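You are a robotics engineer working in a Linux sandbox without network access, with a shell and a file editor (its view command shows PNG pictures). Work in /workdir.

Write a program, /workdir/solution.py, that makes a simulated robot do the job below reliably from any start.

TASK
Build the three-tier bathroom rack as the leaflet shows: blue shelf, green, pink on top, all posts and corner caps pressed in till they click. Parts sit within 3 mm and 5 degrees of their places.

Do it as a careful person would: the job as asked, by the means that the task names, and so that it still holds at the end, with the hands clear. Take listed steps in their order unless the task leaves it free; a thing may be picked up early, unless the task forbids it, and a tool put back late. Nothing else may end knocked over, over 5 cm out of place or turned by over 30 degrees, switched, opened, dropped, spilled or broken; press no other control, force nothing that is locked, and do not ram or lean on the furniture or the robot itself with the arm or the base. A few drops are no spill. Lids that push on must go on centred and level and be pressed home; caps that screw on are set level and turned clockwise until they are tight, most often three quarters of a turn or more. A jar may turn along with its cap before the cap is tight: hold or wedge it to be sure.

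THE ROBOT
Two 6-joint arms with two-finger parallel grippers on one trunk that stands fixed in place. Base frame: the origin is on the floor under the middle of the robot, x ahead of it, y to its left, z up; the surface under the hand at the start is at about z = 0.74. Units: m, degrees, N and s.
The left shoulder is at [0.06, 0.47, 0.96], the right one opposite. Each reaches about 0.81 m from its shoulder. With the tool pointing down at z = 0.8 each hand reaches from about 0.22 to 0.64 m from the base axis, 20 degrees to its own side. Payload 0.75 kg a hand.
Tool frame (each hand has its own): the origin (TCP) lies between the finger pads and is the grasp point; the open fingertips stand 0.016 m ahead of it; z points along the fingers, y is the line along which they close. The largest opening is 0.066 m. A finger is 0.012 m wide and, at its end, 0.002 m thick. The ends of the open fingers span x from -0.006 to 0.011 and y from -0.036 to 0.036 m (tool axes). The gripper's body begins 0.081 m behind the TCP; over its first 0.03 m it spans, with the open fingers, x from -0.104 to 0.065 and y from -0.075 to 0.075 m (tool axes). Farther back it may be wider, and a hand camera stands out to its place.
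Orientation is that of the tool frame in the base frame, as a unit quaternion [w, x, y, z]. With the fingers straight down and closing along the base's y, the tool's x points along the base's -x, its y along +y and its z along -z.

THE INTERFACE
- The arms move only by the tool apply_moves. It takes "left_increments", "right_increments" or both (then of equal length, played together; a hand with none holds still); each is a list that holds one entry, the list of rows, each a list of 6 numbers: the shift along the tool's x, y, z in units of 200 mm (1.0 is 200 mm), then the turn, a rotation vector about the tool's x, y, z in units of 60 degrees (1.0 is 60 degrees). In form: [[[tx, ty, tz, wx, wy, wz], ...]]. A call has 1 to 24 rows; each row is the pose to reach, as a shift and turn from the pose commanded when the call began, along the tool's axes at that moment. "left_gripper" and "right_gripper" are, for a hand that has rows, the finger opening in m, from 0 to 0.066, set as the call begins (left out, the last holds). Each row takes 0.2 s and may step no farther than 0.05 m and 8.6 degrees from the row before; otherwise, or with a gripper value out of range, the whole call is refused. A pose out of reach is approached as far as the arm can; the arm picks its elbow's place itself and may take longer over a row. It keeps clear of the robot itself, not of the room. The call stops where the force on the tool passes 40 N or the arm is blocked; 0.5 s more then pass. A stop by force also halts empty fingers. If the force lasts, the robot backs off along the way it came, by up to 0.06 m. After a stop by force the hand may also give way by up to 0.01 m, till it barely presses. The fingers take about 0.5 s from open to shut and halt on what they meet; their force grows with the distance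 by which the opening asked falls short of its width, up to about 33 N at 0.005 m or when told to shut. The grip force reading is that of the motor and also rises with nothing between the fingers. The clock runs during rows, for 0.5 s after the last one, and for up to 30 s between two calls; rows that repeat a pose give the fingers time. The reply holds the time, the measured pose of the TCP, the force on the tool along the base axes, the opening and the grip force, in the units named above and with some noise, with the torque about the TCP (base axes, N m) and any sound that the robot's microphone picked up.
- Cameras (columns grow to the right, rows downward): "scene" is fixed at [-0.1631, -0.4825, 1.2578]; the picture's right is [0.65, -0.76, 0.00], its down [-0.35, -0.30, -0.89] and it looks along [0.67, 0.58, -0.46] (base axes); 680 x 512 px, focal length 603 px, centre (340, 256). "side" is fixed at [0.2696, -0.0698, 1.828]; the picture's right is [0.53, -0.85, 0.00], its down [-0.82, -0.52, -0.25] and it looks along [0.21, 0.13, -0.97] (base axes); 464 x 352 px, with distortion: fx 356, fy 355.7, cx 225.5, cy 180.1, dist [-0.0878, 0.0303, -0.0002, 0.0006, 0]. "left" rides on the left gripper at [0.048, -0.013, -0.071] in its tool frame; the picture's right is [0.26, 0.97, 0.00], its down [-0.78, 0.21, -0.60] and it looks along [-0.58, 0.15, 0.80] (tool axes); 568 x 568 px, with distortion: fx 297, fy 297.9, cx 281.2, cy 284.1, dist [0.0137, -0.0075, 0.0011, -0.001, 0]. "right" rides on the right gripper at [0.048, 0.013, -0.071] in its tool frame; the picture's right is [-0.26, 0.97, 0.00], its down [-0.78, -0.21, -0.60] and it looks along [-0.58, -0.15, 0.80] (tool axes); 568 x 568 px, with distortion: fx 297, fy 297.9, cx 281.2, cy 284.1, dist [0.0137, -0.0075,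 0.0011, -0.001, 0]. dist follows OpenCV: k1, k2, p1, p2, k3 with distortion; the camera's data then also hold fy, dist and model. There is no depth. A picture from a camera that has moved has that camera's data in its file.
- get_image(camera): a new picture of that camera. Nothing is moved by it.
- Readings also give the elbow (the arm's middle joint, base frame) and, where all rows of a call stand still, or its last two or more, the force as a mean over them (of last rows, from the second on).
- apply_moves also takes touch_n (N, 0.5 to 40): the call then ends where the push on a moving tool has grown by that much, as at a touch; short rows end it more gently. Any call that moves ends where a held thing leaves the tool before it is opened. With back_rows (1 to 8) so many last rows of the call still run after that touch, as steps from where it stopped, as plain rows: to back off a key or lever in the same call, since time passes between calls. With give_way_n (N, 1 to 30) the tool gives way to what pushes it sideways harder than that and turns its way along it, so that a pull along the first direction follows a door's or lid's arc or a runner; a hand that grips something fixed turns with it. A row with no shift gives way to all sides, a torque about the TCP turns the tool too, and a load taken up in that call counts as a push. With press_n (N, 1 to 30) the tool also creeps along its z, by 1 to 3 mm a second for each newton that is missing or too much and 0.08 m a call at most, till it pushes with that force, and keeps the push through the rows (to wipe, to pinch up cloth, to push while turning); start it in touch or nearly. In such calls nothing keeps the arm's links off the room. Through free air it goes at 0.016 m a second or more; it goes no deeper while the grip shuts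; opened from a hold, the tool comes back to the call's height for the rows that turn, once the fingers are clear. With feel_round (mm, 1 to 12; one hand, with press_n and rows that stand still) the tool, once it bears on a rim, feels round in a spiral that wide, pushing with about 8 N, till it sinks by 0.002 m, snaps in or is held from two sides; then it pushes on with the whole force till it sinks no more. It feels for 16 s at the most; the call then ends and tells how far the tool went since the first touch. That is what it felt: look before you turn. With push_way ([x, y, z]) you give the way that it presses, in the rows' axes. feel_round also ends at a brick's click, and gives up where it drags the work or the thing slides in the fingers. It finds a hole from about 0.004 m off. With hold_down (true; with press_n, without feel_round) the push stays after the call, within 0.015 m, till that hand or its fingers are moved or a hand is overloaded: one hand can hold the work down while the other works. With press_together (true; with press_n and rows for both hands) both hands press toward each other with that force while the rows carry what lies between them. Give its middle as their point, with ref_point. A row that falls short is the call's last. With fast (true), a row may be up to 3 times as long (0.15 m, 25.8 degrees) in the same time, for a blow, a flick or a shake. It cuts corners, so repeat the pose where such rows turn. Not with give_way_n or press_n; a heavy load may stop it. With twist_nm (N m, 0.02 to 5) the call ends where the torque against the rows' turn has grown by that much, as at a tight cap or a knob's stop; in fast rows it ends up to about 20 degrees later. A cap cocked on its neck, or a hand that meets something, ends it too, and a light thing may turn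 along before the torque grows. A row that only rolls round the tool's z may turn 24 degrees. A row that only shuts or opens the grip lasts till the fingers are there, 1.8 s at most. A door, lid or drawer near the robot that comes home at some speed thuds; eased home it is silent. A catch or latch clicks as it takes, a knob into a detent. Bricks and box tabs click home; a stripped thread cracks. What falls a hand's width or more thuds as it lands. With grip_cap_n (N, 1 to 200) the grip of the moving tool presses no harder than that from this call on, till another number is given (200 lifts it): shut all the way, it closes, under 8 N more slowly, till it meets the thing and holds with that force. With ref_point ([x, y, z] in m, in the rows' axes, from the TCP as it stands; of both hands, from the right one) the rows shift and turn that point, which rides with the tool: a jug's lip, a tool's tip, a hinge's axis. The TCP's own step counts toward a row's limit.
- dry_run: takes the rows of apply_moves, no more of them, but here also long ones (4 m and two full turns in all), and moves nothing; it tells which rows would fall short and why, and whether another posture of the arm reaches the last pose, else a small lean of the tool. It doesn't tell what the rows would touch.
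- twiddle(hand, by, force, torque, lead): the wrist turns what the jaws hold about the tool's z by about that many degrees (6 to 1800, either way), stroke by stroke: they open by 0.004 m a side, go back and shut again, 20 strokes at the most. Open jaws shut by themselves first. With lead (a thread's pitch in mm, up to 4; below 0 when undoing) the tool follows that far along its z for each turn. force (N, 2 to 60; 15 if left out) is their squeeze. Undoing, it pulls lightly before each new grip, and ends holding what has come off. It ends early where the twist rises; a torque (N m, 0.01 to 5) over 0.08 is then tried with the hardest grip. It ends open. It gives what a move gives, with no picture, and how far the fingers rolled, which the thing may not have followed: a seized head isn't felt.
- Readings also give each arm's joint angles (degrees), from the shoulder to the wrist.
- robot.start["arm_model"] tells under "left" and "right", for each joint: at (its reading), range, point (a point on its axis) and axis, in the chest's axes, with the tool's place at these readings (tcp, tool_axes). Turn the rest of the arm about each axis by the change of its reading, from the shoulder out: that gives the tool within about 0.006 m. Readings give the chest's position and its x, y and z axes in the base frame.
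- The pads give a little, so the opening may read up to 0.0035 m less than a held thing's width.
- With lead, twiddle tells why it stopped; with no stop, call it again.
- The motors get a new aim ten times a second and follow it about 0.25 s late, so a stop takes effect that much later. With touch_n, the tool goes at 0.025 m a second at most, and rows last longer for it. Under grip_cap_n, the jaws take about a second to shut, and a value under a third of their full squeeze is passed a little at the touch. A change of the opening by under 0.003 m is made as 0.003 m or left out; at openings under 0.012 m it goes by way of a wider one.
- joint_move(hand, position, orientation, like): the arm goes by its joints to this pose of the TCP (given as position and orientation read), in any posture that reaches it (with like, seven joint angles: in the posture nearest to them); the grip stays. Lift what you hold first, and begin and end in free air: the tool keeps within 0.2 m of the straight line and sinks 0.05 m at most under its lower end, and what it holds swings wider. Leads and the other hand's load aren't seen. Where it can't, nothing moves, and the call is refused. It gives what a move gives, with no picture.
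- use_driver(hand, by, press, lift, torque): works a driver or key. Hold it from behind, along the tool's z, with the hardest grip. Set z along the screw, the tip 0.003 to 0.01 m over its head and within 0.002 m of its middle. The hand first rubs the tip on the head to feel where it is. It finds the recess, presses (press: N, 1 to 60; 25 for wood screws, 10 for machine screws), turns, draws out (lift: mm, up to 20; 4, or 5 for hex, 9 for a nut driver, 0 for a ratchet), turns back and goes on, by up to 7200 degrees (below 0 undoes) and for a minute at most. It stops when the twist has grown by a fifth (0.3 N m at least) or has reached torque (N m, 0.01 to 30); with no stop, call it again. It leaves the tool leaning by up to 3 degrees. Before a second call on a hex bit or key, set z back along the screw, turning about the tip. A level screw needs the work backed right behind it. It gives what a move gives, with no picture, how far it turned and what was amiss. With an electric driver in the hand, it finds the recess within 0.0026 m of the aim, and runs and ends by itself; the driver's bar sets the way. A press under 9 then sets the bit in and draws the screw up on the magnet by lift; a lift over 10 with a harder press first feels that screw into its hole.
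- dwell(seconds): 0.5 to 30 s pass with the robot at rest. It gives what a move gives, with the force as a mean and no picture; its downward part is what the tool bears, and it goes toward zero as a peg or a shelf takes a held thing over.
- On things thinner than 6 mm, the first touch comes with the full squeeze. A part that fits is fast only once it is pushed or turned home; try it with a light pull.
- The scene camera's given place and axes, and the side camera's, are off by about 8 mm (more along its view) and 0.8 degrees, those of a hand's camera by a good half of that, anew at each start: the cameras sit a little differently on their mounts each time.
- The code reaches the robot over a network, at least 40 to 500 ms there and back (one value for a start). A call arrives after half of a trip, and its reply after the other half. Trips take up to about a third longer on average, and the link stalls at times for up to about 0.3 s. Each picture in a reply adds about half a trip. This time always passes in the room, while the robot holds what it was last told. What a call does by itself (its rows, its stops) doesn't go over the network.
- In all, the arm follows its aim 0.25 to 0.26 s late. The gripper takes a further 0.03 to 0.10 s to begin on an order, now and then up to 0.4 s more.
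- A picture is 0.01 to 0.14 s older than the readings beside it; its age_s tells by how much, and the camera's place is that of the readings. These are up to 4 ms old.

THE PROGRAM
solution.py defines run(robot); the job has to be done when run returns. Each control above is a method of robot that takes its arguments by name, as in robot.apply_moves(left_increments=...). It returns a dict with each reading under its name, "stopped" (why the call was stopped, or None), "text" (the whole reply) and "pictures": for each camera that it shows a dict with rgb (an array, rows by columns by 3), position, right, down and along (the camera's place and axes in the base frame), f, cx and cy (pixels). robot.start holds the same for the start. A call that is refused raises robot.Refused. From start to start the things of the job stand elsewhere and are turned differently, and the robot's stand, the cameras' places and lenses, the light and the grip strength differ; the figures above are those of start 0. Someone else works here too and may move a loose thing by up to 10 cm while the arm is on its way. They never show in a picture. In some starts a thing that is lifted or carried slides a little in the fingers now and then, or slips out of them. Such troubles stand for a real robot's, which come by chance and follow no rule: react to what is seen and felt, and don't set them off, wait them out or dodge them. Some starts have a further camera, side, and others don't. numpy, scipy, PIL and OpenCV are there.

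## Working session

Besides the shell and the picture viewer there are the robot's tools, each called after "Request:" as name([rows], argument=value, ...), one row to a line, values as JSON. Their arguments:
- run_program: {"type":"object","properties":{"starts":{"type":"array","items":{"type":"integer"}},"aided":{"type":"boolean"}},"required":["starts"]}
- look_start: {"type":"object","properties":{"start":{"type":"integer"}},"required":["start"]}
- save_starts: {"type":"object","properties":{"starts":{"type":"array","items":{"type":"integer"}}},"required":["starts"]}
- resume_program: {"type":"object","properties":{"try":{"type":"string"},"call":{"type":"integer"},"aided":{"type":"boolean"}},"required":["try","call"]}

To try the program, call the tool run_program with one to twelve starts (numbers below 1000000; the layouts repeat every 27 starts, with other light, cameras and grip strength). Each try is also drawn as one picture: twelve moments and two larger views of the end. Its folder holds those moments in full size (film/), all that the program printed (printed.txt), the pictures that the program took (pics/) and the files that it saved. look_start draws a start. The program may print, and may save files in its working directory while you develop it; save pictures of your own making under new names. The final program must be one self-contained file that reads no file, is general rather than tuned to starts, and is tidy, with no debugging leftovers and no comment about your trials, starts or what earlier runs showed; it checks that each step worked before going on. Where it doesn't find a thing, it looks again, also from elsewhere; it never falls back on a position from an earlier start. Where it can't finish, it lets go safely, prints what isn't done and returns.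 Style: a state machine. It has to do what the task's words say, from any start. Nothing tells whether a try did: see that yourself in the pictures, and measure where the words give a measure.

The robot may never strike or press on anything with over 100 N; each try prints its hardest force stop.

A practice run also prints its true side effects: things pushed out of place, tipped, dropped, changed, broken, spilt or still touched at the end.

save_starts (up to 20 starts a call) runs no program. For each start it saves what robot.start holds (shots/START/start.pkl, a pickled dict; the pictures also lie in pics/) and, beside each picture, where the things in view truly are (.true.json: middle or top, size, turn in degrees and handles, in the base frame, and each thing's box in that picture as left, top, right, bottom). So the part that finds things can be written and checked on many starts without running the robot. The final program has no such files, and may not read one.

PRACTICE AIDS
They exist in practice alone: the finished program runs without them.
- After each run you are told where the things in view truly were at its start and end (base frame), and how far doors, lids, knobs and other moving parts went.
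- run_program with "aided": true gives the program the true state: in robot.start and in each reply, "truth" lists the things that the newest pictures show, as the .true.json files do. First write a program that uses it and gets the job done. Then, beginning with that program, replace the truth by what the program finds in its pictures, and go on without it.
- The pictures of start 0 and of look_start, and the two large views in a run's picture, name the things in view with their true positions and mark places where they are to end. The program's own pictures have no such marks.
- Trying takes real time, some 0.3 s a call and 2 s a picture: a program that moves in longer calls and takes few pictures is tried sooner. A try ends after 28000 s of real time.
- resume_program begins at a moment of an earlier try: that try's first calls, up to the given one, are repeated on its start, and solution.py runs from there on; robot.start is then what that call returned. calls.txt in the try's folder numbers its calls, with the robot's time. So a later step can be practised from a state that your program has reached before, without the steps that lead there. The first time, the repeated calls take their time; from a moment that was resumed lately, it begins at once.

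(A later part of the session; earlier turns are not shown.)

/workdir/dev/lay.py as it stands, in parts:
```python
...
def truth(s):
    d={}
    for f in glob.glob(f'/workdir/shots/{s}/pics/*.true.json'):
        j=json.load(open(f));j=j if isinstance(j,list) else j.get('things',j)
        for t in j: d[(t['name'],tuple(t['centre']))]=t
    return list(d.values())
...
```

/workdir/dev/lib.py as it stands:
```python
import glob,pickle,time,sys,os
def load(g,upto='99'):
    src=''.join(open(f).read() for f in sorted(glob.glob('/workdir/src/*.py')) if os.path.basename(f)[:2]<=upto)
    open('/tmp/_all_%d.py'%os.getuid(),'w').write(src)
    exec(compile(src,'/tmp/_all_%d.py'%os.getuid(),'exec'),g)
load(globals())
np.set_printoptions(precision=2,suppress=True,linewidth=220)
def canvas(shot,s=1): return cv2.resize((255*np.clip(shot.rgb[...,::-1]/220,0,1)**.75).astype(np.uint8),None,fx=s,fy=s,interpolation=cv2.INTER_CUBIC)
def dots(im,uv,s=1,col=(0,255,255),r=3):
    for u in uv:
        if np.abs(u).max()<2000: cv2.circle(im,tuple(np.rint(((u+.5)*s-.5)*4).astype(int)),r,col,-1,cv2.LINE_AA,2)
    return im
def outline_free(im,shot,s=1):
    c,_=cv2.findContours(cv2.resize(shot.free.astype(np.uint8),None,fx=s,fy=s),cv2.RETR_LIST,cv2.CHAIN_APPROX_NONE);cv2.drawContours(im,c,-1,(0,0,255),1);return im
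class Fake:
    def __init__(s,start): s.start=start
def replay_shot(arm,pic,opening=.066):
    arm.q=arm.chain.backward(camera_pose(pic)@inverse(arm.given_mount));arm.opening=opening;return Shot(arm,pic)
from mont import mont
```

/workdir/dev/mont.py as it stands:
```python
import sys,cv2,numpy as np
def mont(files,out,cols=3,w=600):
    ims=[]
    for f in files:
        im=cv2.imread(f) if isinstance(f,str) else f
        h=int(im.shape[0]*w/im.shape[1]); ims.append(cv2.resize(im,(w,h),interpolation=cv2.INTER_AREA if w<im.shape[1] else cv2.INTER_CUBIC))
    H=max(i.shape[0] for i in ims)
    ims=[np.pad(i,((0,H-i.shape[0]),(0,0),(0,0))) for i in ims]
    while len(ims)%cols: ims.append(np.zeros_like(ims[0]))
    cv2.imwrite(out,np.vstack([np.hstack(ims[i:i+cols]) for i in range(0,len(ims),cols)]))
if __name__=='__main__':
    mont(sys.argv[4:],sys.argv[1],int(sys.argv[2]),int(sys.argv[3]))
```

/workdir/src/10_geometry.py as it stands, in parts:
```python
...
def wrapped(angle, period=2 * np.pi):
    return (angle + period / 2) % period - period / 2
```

```bash
cd /workdir; cat runs/012*/printed.txt runs/013*/printed.txt; ls runs
```

```text
swing [-0.32  1.22  0.48  0.45  0.35  0.17] slide [ 0.11 -0.4   2.22 -0.21 -0.58 -0.11] 
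  settle 4 0.71 [-0.1  -0.23 -0.42 -0.18 -0.41 -0.1 ] 
  down [-0.05 -0.38 -1.04 -0.01 -0.12 -0.07] [ 0.36 -0.29 -0.95  0.   -0.08 -0.06] band [0.13 0.83 0.36 0.16 0.19 0.2 ]
swing [ 0.36  1.04  2.07  0.12 -0.42  0.06] slide [-0.51 -0.77  3.23 -0.01 -0.25 -0.09] 
  settle 1 0.96 [ 0.12 -0.21  0.93 -0.19 -0.19  0.28] 
  down [-0.28  1.28 -1.66  0.21  0.27  0.11] [ 0.32 -1.31 -0.25 -0.09  0.02 -0.1 ] band [0.09 0.97 0.4  0.07 0.14 0.24]
swing [-0.81 -0.52  0.26 -0.25  0.23  0.09] slide [ 0.31 -0.43  1.54 -0.25 -0.22 -0.21] 
  settle 7 2.13 [ 0.26  1.23  0.4   0.14  0.14 -0.06] 
  down [-0.98 -0.64 -0.3  -0.19  0.08 -0.14] [ 0.18 -0.89 -1.31 -0.08  0.25 -0.16] band [0.17 1.   0.18 0.14 0.27 0.16]
swing [-0.42  0.54 -4.73  0.64  0.88 -0.17] slide [-0.67 -0.85  2.5  -0.09 -0.41  0.3 ] 
  settle 2 1.02 [ 0.41  0.19 -0.79  0.19 -0.03  0.15] 
  down [ 0.1  -0.31  0.16 -0.03  0.01 -0.29] [ 0.73  0.6   0.28 -0.01 -0.18 -0.06] band [0.11 0.78 0.3  0.1  0.15 0.3 ]
swing [ 0.43  0.91  1.52  0.03 -0.14  0.41] slide [ 0.37  0.38 -1.05  0.01 -0.33 -0.14] 
  settle 4 0.96 [ 0.26 -0.48 -0.23 -0.07 -0.22  0.03] 
  down [-0.99  2.05 -0.11  0.19  0.08  0.13] [-0.04  0.38 -0.78 -0.1   0.01  0.14] band [0.17 0.84 0.4  0.07 0.24 0.22]
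swing [-0.11 -0.88  1.3  -0.87  0.66 -0.28] slide [-1.07 -1.06  0.72 -0.35 -0.15  0.08] 
  settle 2 0.62 [-0.19  0.3   0.12  0.06 -0.1   0.06] 
  down [-0.11  0.26 -0.08  0.23  0.11  0.06] [-0.12  0.57  0.16  0.15 -0.04  0.06] band [0.21 0.73 0.36 0.19 0.29 0.35]
swing [ 1.08 -0.67  2.53 -0.06 -0.53 -0.02] slide [-1.42  0.34 -1.15  0.24  0.21 -0.06] 
  settle 4 1.4 [ 0.64  0.48  0.4   0.1  -0.17  0.18] 
  down [-0.67  0.68 -1.08  0.13  0.19 -0.1 ] [-0.51 -0.8  -0.82 -0.26  0.18  0.18] band [0.18 0.79 0.41 0.19 0.2  0.3 ]
swing [ 0.64  2.16  0.25  0.46 -0.34 -0.48] slide [-0.53 -3.42  0.13 -0.18  0.14  0.43] 
  settle 3 1.01 [-0.08 -0.55  0.44  0.1  -0.02  0.1 ] 
  down [-0.06 -0.36  0.13  0.11  0.16 -0.35] [-0.47 -0.71 -0.68 -0.22  0.09 -0.17] band [0.15 0.86 0.34 0.12 0.13 0.14]
real 57.34120059013367 robot 106.2 63 1798600102.5327513 1798600159.8739552
swing [ 0.1   2.03  1.63  0.43 -0.36  0.33] slide [ 0.05 -1.3   1.34  0.17 -0.09 -0.15] 
  settle 6 0.74 [-0.18  0.16 -0.66  0.14  0.25 -0.02] 
  down [ 0.   -0.01 -0.29  0.1   0.17  0.03] [-1.29  0.03  0.23  0.09  0.23  0.01] band [0.2  0.92 0.39 0.16 0.15 0.23]
swing [ 1.26 -2.07  3.39 -0.3  -0.62 -0.42] slide [-1.07  2.26  3.42  0.42 -0.3   0.54] 
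  settle 2 0.93 [ 0.36  0.19 -0.51  0.32 -0.35  0.05] 
  down [-0.28 -0.19 -1.23  0.09 -0.2   0.11] [-0.11  0.42  1.76 -0.08 -0.11  0.19] band [0.12 1.23 0.42 0.15 0.23 0.22]
swing [ 0.55  2.    0.69 -0.25 -0.11 -0.05] slide [-1.39 -0.63 -0.31 -0.13  0.33 -0.15] 
  settle 3 1.28 [ 0.37  0.5  -0.87  0.13  0.03  0.07] 
  down [-0.49 -0.    2.81  0.12 -0.02 -0.02] [-0.41 -0.94 -0.34 -0.1  -0.03 -0.11] band [0.21 1.25 0.42 0.18 0.13 0.24]
swing [ 0.96 -0.4  -4.39  0.62  0.95  0.02] slide [ 0.15 -0.08  4.18 -0.06 -0.81 -0.09] 
  settle 1 0.64 [-0.15 -0.18  0.52 -0.11 -0.09  0.23] 
  down [-0.1  -1.08  0.46  0.06  0.15 -0.17] [ 0.66 -0.45  0.14 -0.18 -0.28  0.27] band [0.1  0.89 0.55 0.09 0.27 0.18]
swing [ 0.16  0.46  0.58  0.01 -0.02 -0.04] slide [ 0.23  0.46  0.02  0.01 -0.31 -0.03] 
  settle 0 0.91 [ 0.23  0.46  0.02  0.01 -0.31 -0.03] 
  down [-0.23  0.43  1.37  0.01  0.08 -0.02] [-0.11 -0.74  0.13 -0.03  0.15  0.03] band [0.1  0.88 0.61 0.09 0.32 0.18]
swing [ 1.94 -3.07  2.02 -0.93 -0.22  0.02] slide [-2.7  -0.02 -1.26 -0.39  0.7   0.25] 
  settle 3 0.41 [ 0.09  0.07 -0.27 -0.22  0.07 -0.17] 
  down [-1.04  1.19 -0.54  0.04  0.34 -0.09] [-1.81 -0.01  0.15  0.24  0.14 -0.07] band [0.18 0.88 0.49 0.1  0.28 0.21]
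swing [ 0.11  0.9   1.57  0.3  -0.28 -0.14] slide [-0.37 -0.7  -0.39  0.12  0.08  0.3 ] 
  settle 4 0.94 [-0.15  0.25  0.92  0.21 -0.05  0.13] 
  down [-0.43  0.36 -0.81  0.23  0.01  0.14] [-0.59 -0.3   0.06 -0.04  0.23  0.1 ] band [0.22 0.91 0.4  0.13 0.17 0.27]
swing [ 0.14 -0.19  0.6   0.13 -0.53 -0.08] slide [ 0.85  0.5   0.86 -0.02 -0.32 -0.18] 
  settle 2 1.15 [-0.6  -0.24 -0.09 -0.18  0.1   0.34] 
  down [ 0.36 -0.14  1.23  0.01  0.02  0.01] [-0.32  0.08 -0.86  0.11  0.24 -0.02] band [0.21 1.08 0.39 0.11 0.21 0.22]
real 52.96938347816467 robot 100.4 57 1798600102.5327516 1798600155.5021386
003_start1
004_start0
005_start0
006_start26
007_start26
008_start4
009_start4
010_start4
011_start4
012_start4
012_start5cat: 'runs/013*/printed.txt': No such file or directory
```

```bash
cd /workdir; cat dev/lay.py; python3 - <<'E'
import json,glob
print(sorted(glob.glob('/workdir/shots/*'))[:40])
f=glob.glob('/workdir/shots/4/pics/*.true.json');print(f)
d=json.load(open(f[0]));print(json.dumps(d)[:2500])
E
```

```text
import json,glob,numpy as np,cv2
def truth(s):
    d={}
    for f in glob.glob(f'/workdir/shots/{s}/pics/*.true.json'):
        j=json.load(open(f));j=j if isinstance(j,list) else j.get('things',j)
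        for t in j: d[(t['name'],tuple(t['centre']))]=t
    return list(d.values())
S=330
def px(p): return (int((0.85-p[1])*S),int((0.85-p[0])*S))
def rect(c,sx,sy,yaw):
    a=np.radians(yaw);u=np.array([np.cos(a),np.sin(a)]);v=np.array([-u[1],u[0]])
    return np.array([px(np.array(c[:2])+i*u*sx/2+j*v*sy/2) for i,j in((1,1),(1,-1),(-1,-1),(-1,1))])
def plot(s):
    im=np.full((int(.65*S),int(1.3*S),3),235,np.uint8)
    for sh in(.47,-.47):
        for r in(.52,.59):cv2.circle(im,px((.06,sh)),int(r*S),(170,170,170),1)
    cv2.line(im,px((.26,1)),px((.26,-1)),(0,0,0),1)
    for t in sorted(truth(s),key=lambda t:t['name']):
        n=t['name'];c=t['centre']
        col={'blue shelf':(200,100,0),'green shelf':(0,160,0),'pink shelf':(160,90,220),'post stand':(90,170,210)}.get(n)
        if col:cv2.fillPoly(im,[rect(c,*t['size'][:2],t['yaw'])],col)
        elif n=='rack post':cv2.circle(im,px(c),3,(0,0,0),-1)
        elif n=='corner cap':cv2.circle(im,px(c),4,(0,0,255),-1)
    cv2.putText(im,str(s),(3,15),0,.5,(0,0,0));return im
if __name__=='__main__':
    import sys;sys.path.insert(0,'dev');from mont import mont
    mont([plot(s) for s in range(27)],'v/a.png',4,int(1.3*S))
['/workdir/shots/0', '/workdir/shots/1', '/workdir/shots/10', '/workdir/shots/11', '/workdir/shots/12', '/workdir/shots/13', '/workdir/shots/14', '/workdir/shots/15', '/workdir/shots/16', '/workdir/shots/17', '/workdir/shots/18', '/workdir/shots/19', '/workdir/shots/2', '/workdir/shots/20', '/workdir/shots/21', '/workdir/shots/22', '/workdir/shots/23', '/workdir/shots/24', '/workdir/shots/25', '/workdir/shots/26', '/workdir/shots/3', '/workdir/shots/4', '/workdir/shots/5', '/workdir/shots/6', '/workdir/shots/7', '/workdir/shots/8', '/workdir/shots/9']
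['/workdir/shots/4/pics/000_side.true.json', '/workdir/shots/4/pics/000_scene.true.json', '/workdir/shots/4/pics/000_right.true.json', '/workdir/shots/4/pics/000_left.true.json']
{"time_s": 0.0, "things": [{"name": "blue shelf", "centre": [0.563, 0.258, 0.761], "size": [0.21, 0.14, 0.042], "yaw": 27.0, "tilt": 0, "foot_top_z": [0.74, 0.782], "box": [180, 128, 245, 202]}, {"name": "green shelf", "centre": [0.364, 0.536, 0.757], "size": [0.21, 0.14, 0.034], "yaw": 100.0, "tilt": 0, "foot_top_z": [0.74, 0.774], "box": [89, 208, 167, 269]}, {"name": "pink shelf", "centre": [0.576, 0.52, 0.757], "size": [0.21, 0.14, 0.034], "yaw": 84.0, "tilt": 0, "foot_top_z": [0.74, 0.774], "box": [94, 149, 156, 196]}, {"name": "rack post", "centre": [0.514, 0.103, 0.795], "size": [0.018, 0.018, 0.094], "yaw": 87.0, "tilt": 0, "foot_top_z": [0.748, 0.842], "box": [256, 161, 263, 175]}, {"name": "rack post", "centre": [0.511, 0.051, 0.795], "size": [0.018, 0.018, 0.094], "yaw": 87.0, "tilt": 0, "foot_top_z": [0.748, 0.842], "box": [271, 160, 279, 173]}, {"name": "rack post", "centre": [0.508, -0.001, 0.795], "size": [0.018, 0.018, 0.094], "yaw": 87.0, "tilt": 0, "foot_top_z": [0.748, 0.842], "box": [288, 159, 295, 172]}, {"name": "rack post", "centre": [0.506, -0.053, 0.795], "size": [0.018, 0.018, 0.094], "yaw": 87.0, "tilt": 0, "foot_top_z": [0.748, 0.842], "box": [303, 157, 313, 171]}, {"name": "rack post", "centre": [0.456, 0.106, 0.795], "size": [0.018, 0.018, 0.094], "yaw": 87.0, "tilt": 0, "foot_top_z": [0.748, 0.842], "box": [257, 179, 265, 192]}, {"name": "rack post", "centre": [0.453, 0.054, 0.795], "size": [0.018, 0.018, 0.094], "yaw": 87.0, "tilt": 0, "foot_top_z": [0.748, 0.842], "box": [274, 178, 282, 190]}, {"name": "rack post", "centre": [0.451, 0.002, 0.795], "size": [0.018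, 0.018, 0.094], "yaw": 87.0, "tilt": 0, "foot_top_z": [0.748, 0.842], "box": [290, 176, 299, 189]}, {"name": "rack post", "centre": [0.448, -0.05, 0.795], "size": [0.018, 0.018, 0.094], "yaw": 87.0, "tilt": 0, "foot_top_z": [0.748, 0.842], "box": [306, 175, 315, 188]}, {"name": "corner cap", "centre": [0.525, -0.123, 0.751], "size": [0.022, 0.022, 0.032], "yaw": -154.0, "tilt": 90, "foot_top_z": [0.74, 0.762], "box": [320, 157, 329, 166]}, {"name": "corner cap", "centre": [0.345, -0.007, 0.751], "size": [0.022, 0.022, 0.032], "yaw": -92.0, "tilt": 90, "foot_top_z": [0.738, 0.763], "box": [298, 213, 305, 224]}, {"name": "corner cap", "centre": [0.62, 0.092, 0.751], "size": [0.022, 0.022, 0.032], "yaw": -26.0, "tilt": 90, "foot_top_z": [0.74, 0.762], "box": [252, 139, 259, 149]}, {"name": "corner cap", "centre": [0.341, 0.182, 0.751], "size": [0.022, 0.022, 0.032], "y
```

```bash
cd /workdir; python3 dev/lay.py
```

```text
(no output)
```

View /workdir/v/a.png

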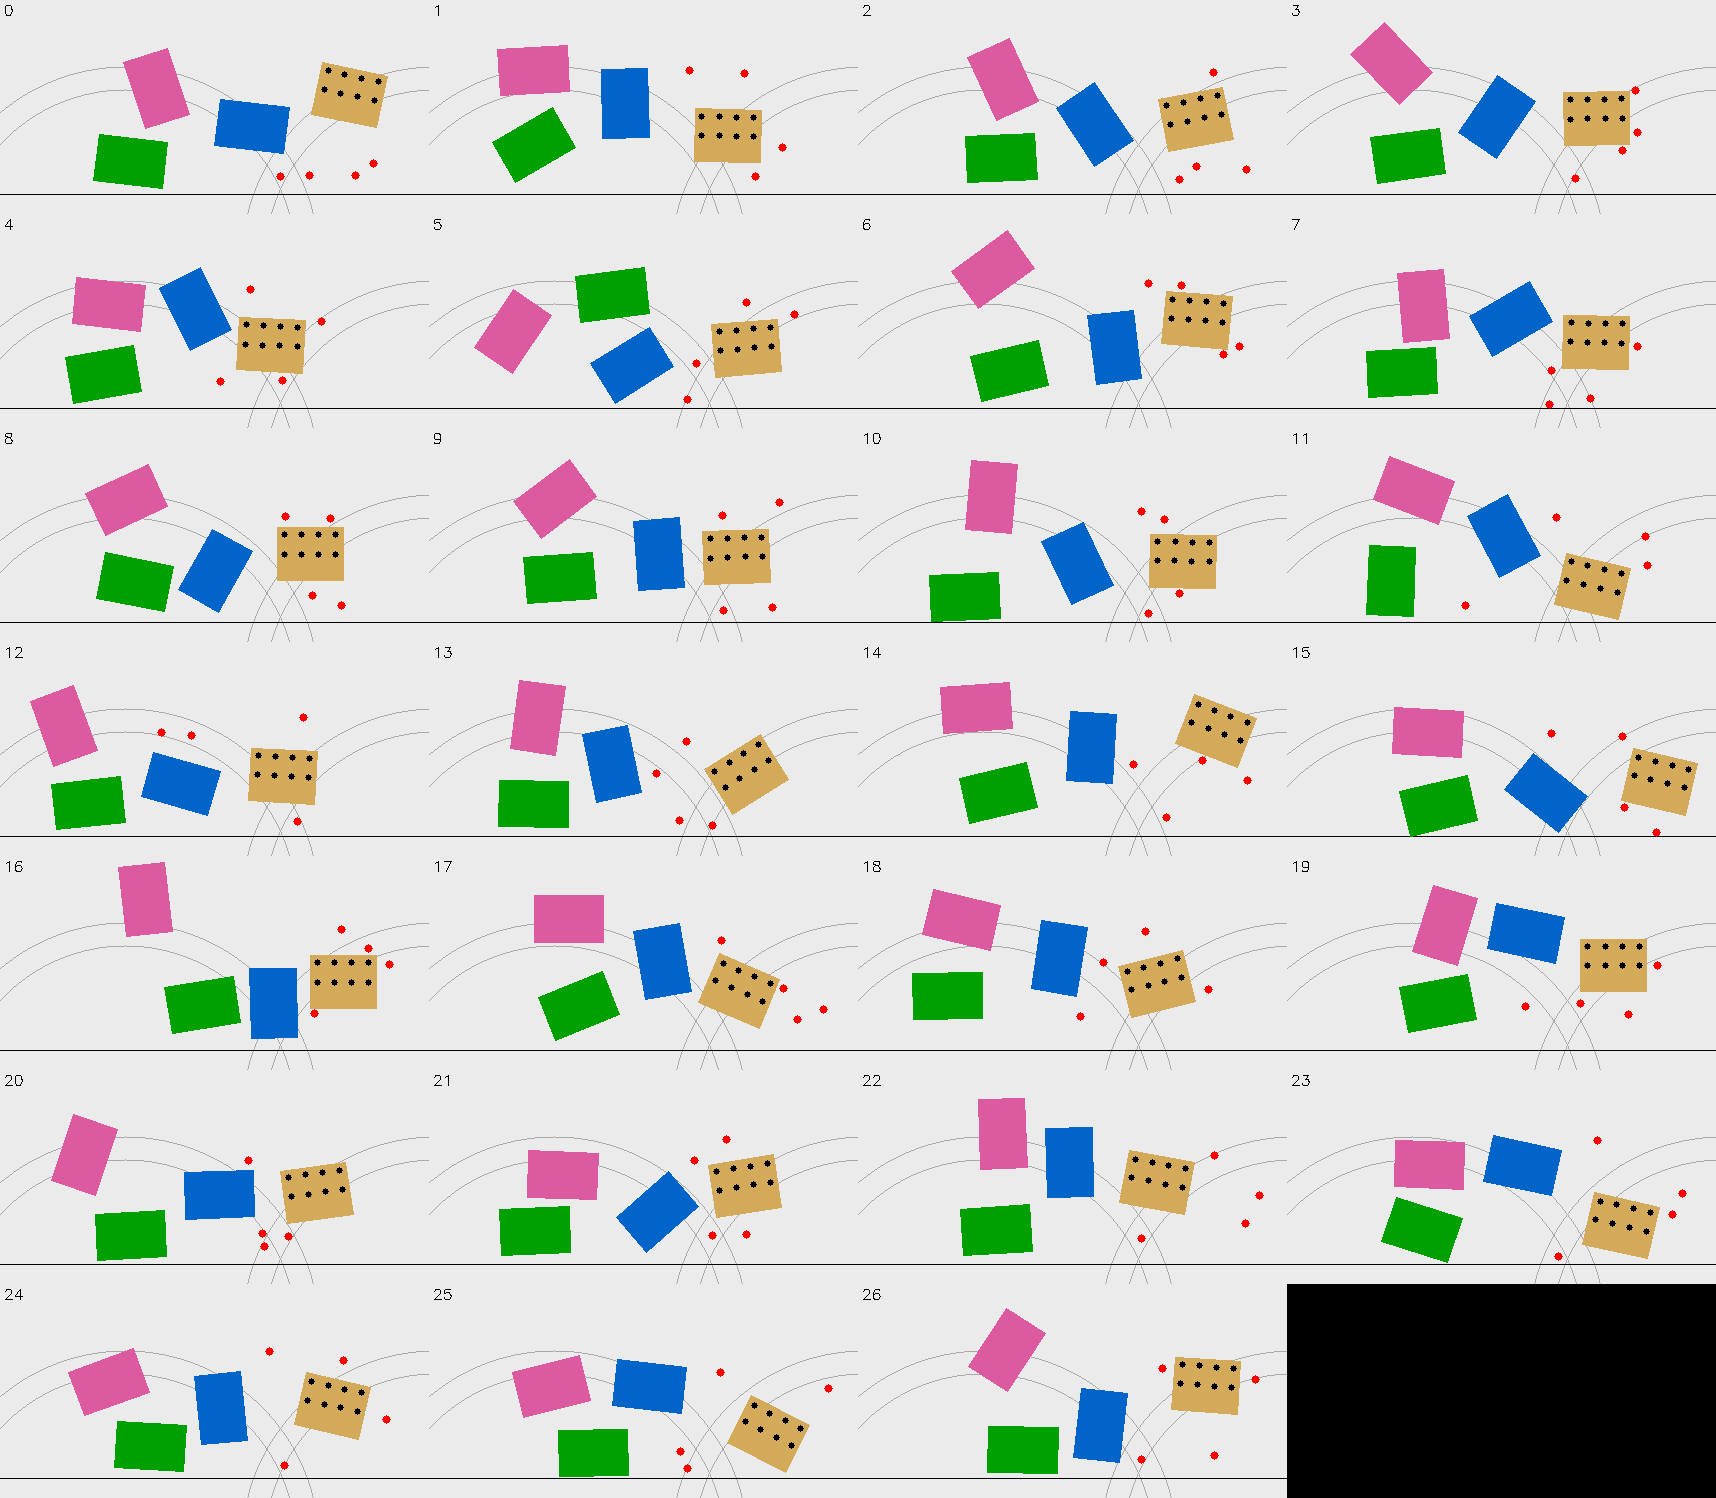

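```bash
cd /workdir; python3 - <<'E'
import sys;sys.path.insert(0,'dev')
from lib import *
from lay import truth
out=[]
for s in range(27):
    for t in truth(s):
        if t['name'] in('corner cap','rack post'):
            c=np.array(t['centre']);r=[np.hypot(c[0]-.06,c[1]-y) for y in(.47,-.47)]
            k=int(np.argmin(r));az=np.degrees(np.arctan2(c[1]-(.47,-.47)[k],c[0]-.06))
            out.append((round(min(r),3),s,t['name'],'LR'[k],c[:2],round(wrapped(t['yaw']-az,360))))
for n in('corner cap','rack post'):
    o=sorted([x for x in out if x[2]==n],key=lambda x:-x[0]);print(len(o))
    for x in o[:22 if 'cap' in n else 8]:print(x)
E
ls runs/008_start4 runs/008_start4/film
```

```text
108
(np.float64(0.731), 24, 'corner cap', 'L', array([0.65, 0.03]), 75)
(np.float64(0.727), 6, 'corner cap', 'R', array([ 0.64, -0.03]), 81)
(np.float64(0.72), 18, 'corner cap', 'R', array([ 0.62, -0.02]), 50)
(np.float64(0.714), 21, 'corner cap', 'R', array([ 0.64, -0.05]), 122)
(np.float64(0.708), 10, 'corner cap', 'R', array([ 0.6 , -0.01]), -35)
(np.float64(0.705), 1, 'corner cap', 'L', array([0.64, 0.06]), -25)
(np.float64(0.692), 8, 'corner cap', 'R', array([ 0.58, -0.01]), -112)
(np.float64(0.69), 17, 'corner cap', 'R', array([ 0.59, -0.04]), 138)
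(np.float64(0.69), 23, 'corner cap', 'R', array([ 0.64, -0.09]), -141)
(np.float64(0.689), 12, 'corner cap', 'R', array([ 0.62, -0.07]), -31)
(np.float64(0.68), 9, 'corner cap', 'R', array([ 0.58, -0.04]), 125)
(np.float64(0.68), 25, 'corner cap', 'R', array([ 0.58, -0.03]), 84)
(np.float64(0.679), 11, 'corner cap', 'L', array([0.58, 0.03]), -168)
(np.float64(0.676), 4, 'corner cap', 'L', array([0.62, 0.09]), 8)
(np.float64(0.675), 1, 'corner cap', 'R', array([ 0.63, -0.1 ]), 22)
(np.float64(0.669), 21, 'corner cap', 'L', array([0.58, 0.05]), -149)
(np.float64(0.666), 6, 'corner cap', 'R', array([ 0.63, -0.13]), 173)
(np.float64(0.666), 26, 'corner cap', 'R', array([ 0.59, -0.07]), -35)
(np.float64(0.664), 15, 'corner cap', 'L', array([0.57, 0.05]), 143)
(np.float64(0.644), 10, 'corner cap', 'R', array([ 0.57, -0.08]), 41)
(np.float64(0.637), 20, 'corner cap', 'L', array([0.58, 0.1 ]), -120)
(np.float64(0.635), 16, 'corner cap', 'R', array([ 0.63, -0.18]), -28)
216
(np.float64(0.694), 22, 'rack post', 'L', array([0.58, 0.01]), 121)
(np.float64(0.671), 3, 'rack post', 'R', array([ 0.55, -0.01]), 48)
(np.float64(0.667), 22, 'rack post', 'R', array([ 0.57, -0.04]), 40)
(np.float64(0.666), 14, 'rack post', 'R', array([ 0.66, -0.18]), 43)
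(np.float64(0.66), 0, 'rack post', 'R', array([ 0.64, -0.14]), 49)
(np.float64(0.659), 21, 'rack post', 'R', array([ 0.54, -0.02]), 56)
(np.float64(0.658), 19, 'rack post', 'R', array([ 0.58, -0.06]), 52)
(np.float64(0.653), 8, 'rack post', 'R', array([ 0.53, -0.01]), 45)
runs/008_start4:
a.jpg
b.jpg
c.jpg
calls.txt
d.jpg
e.jpg
f.jpg
film
film.png
g.jpg
h.jpg
i.jpg
log.pkl
pics
printed.txt
solution.py

runs/008_start4/film:
00_0s.png
01_23s.png
02_34s.png
03_51s.png
04_65s.png
05_89s.png
06_103s.png
07_130s.png
08_151s.png
09_180s.png
10_200s.png
11_228s.png
```

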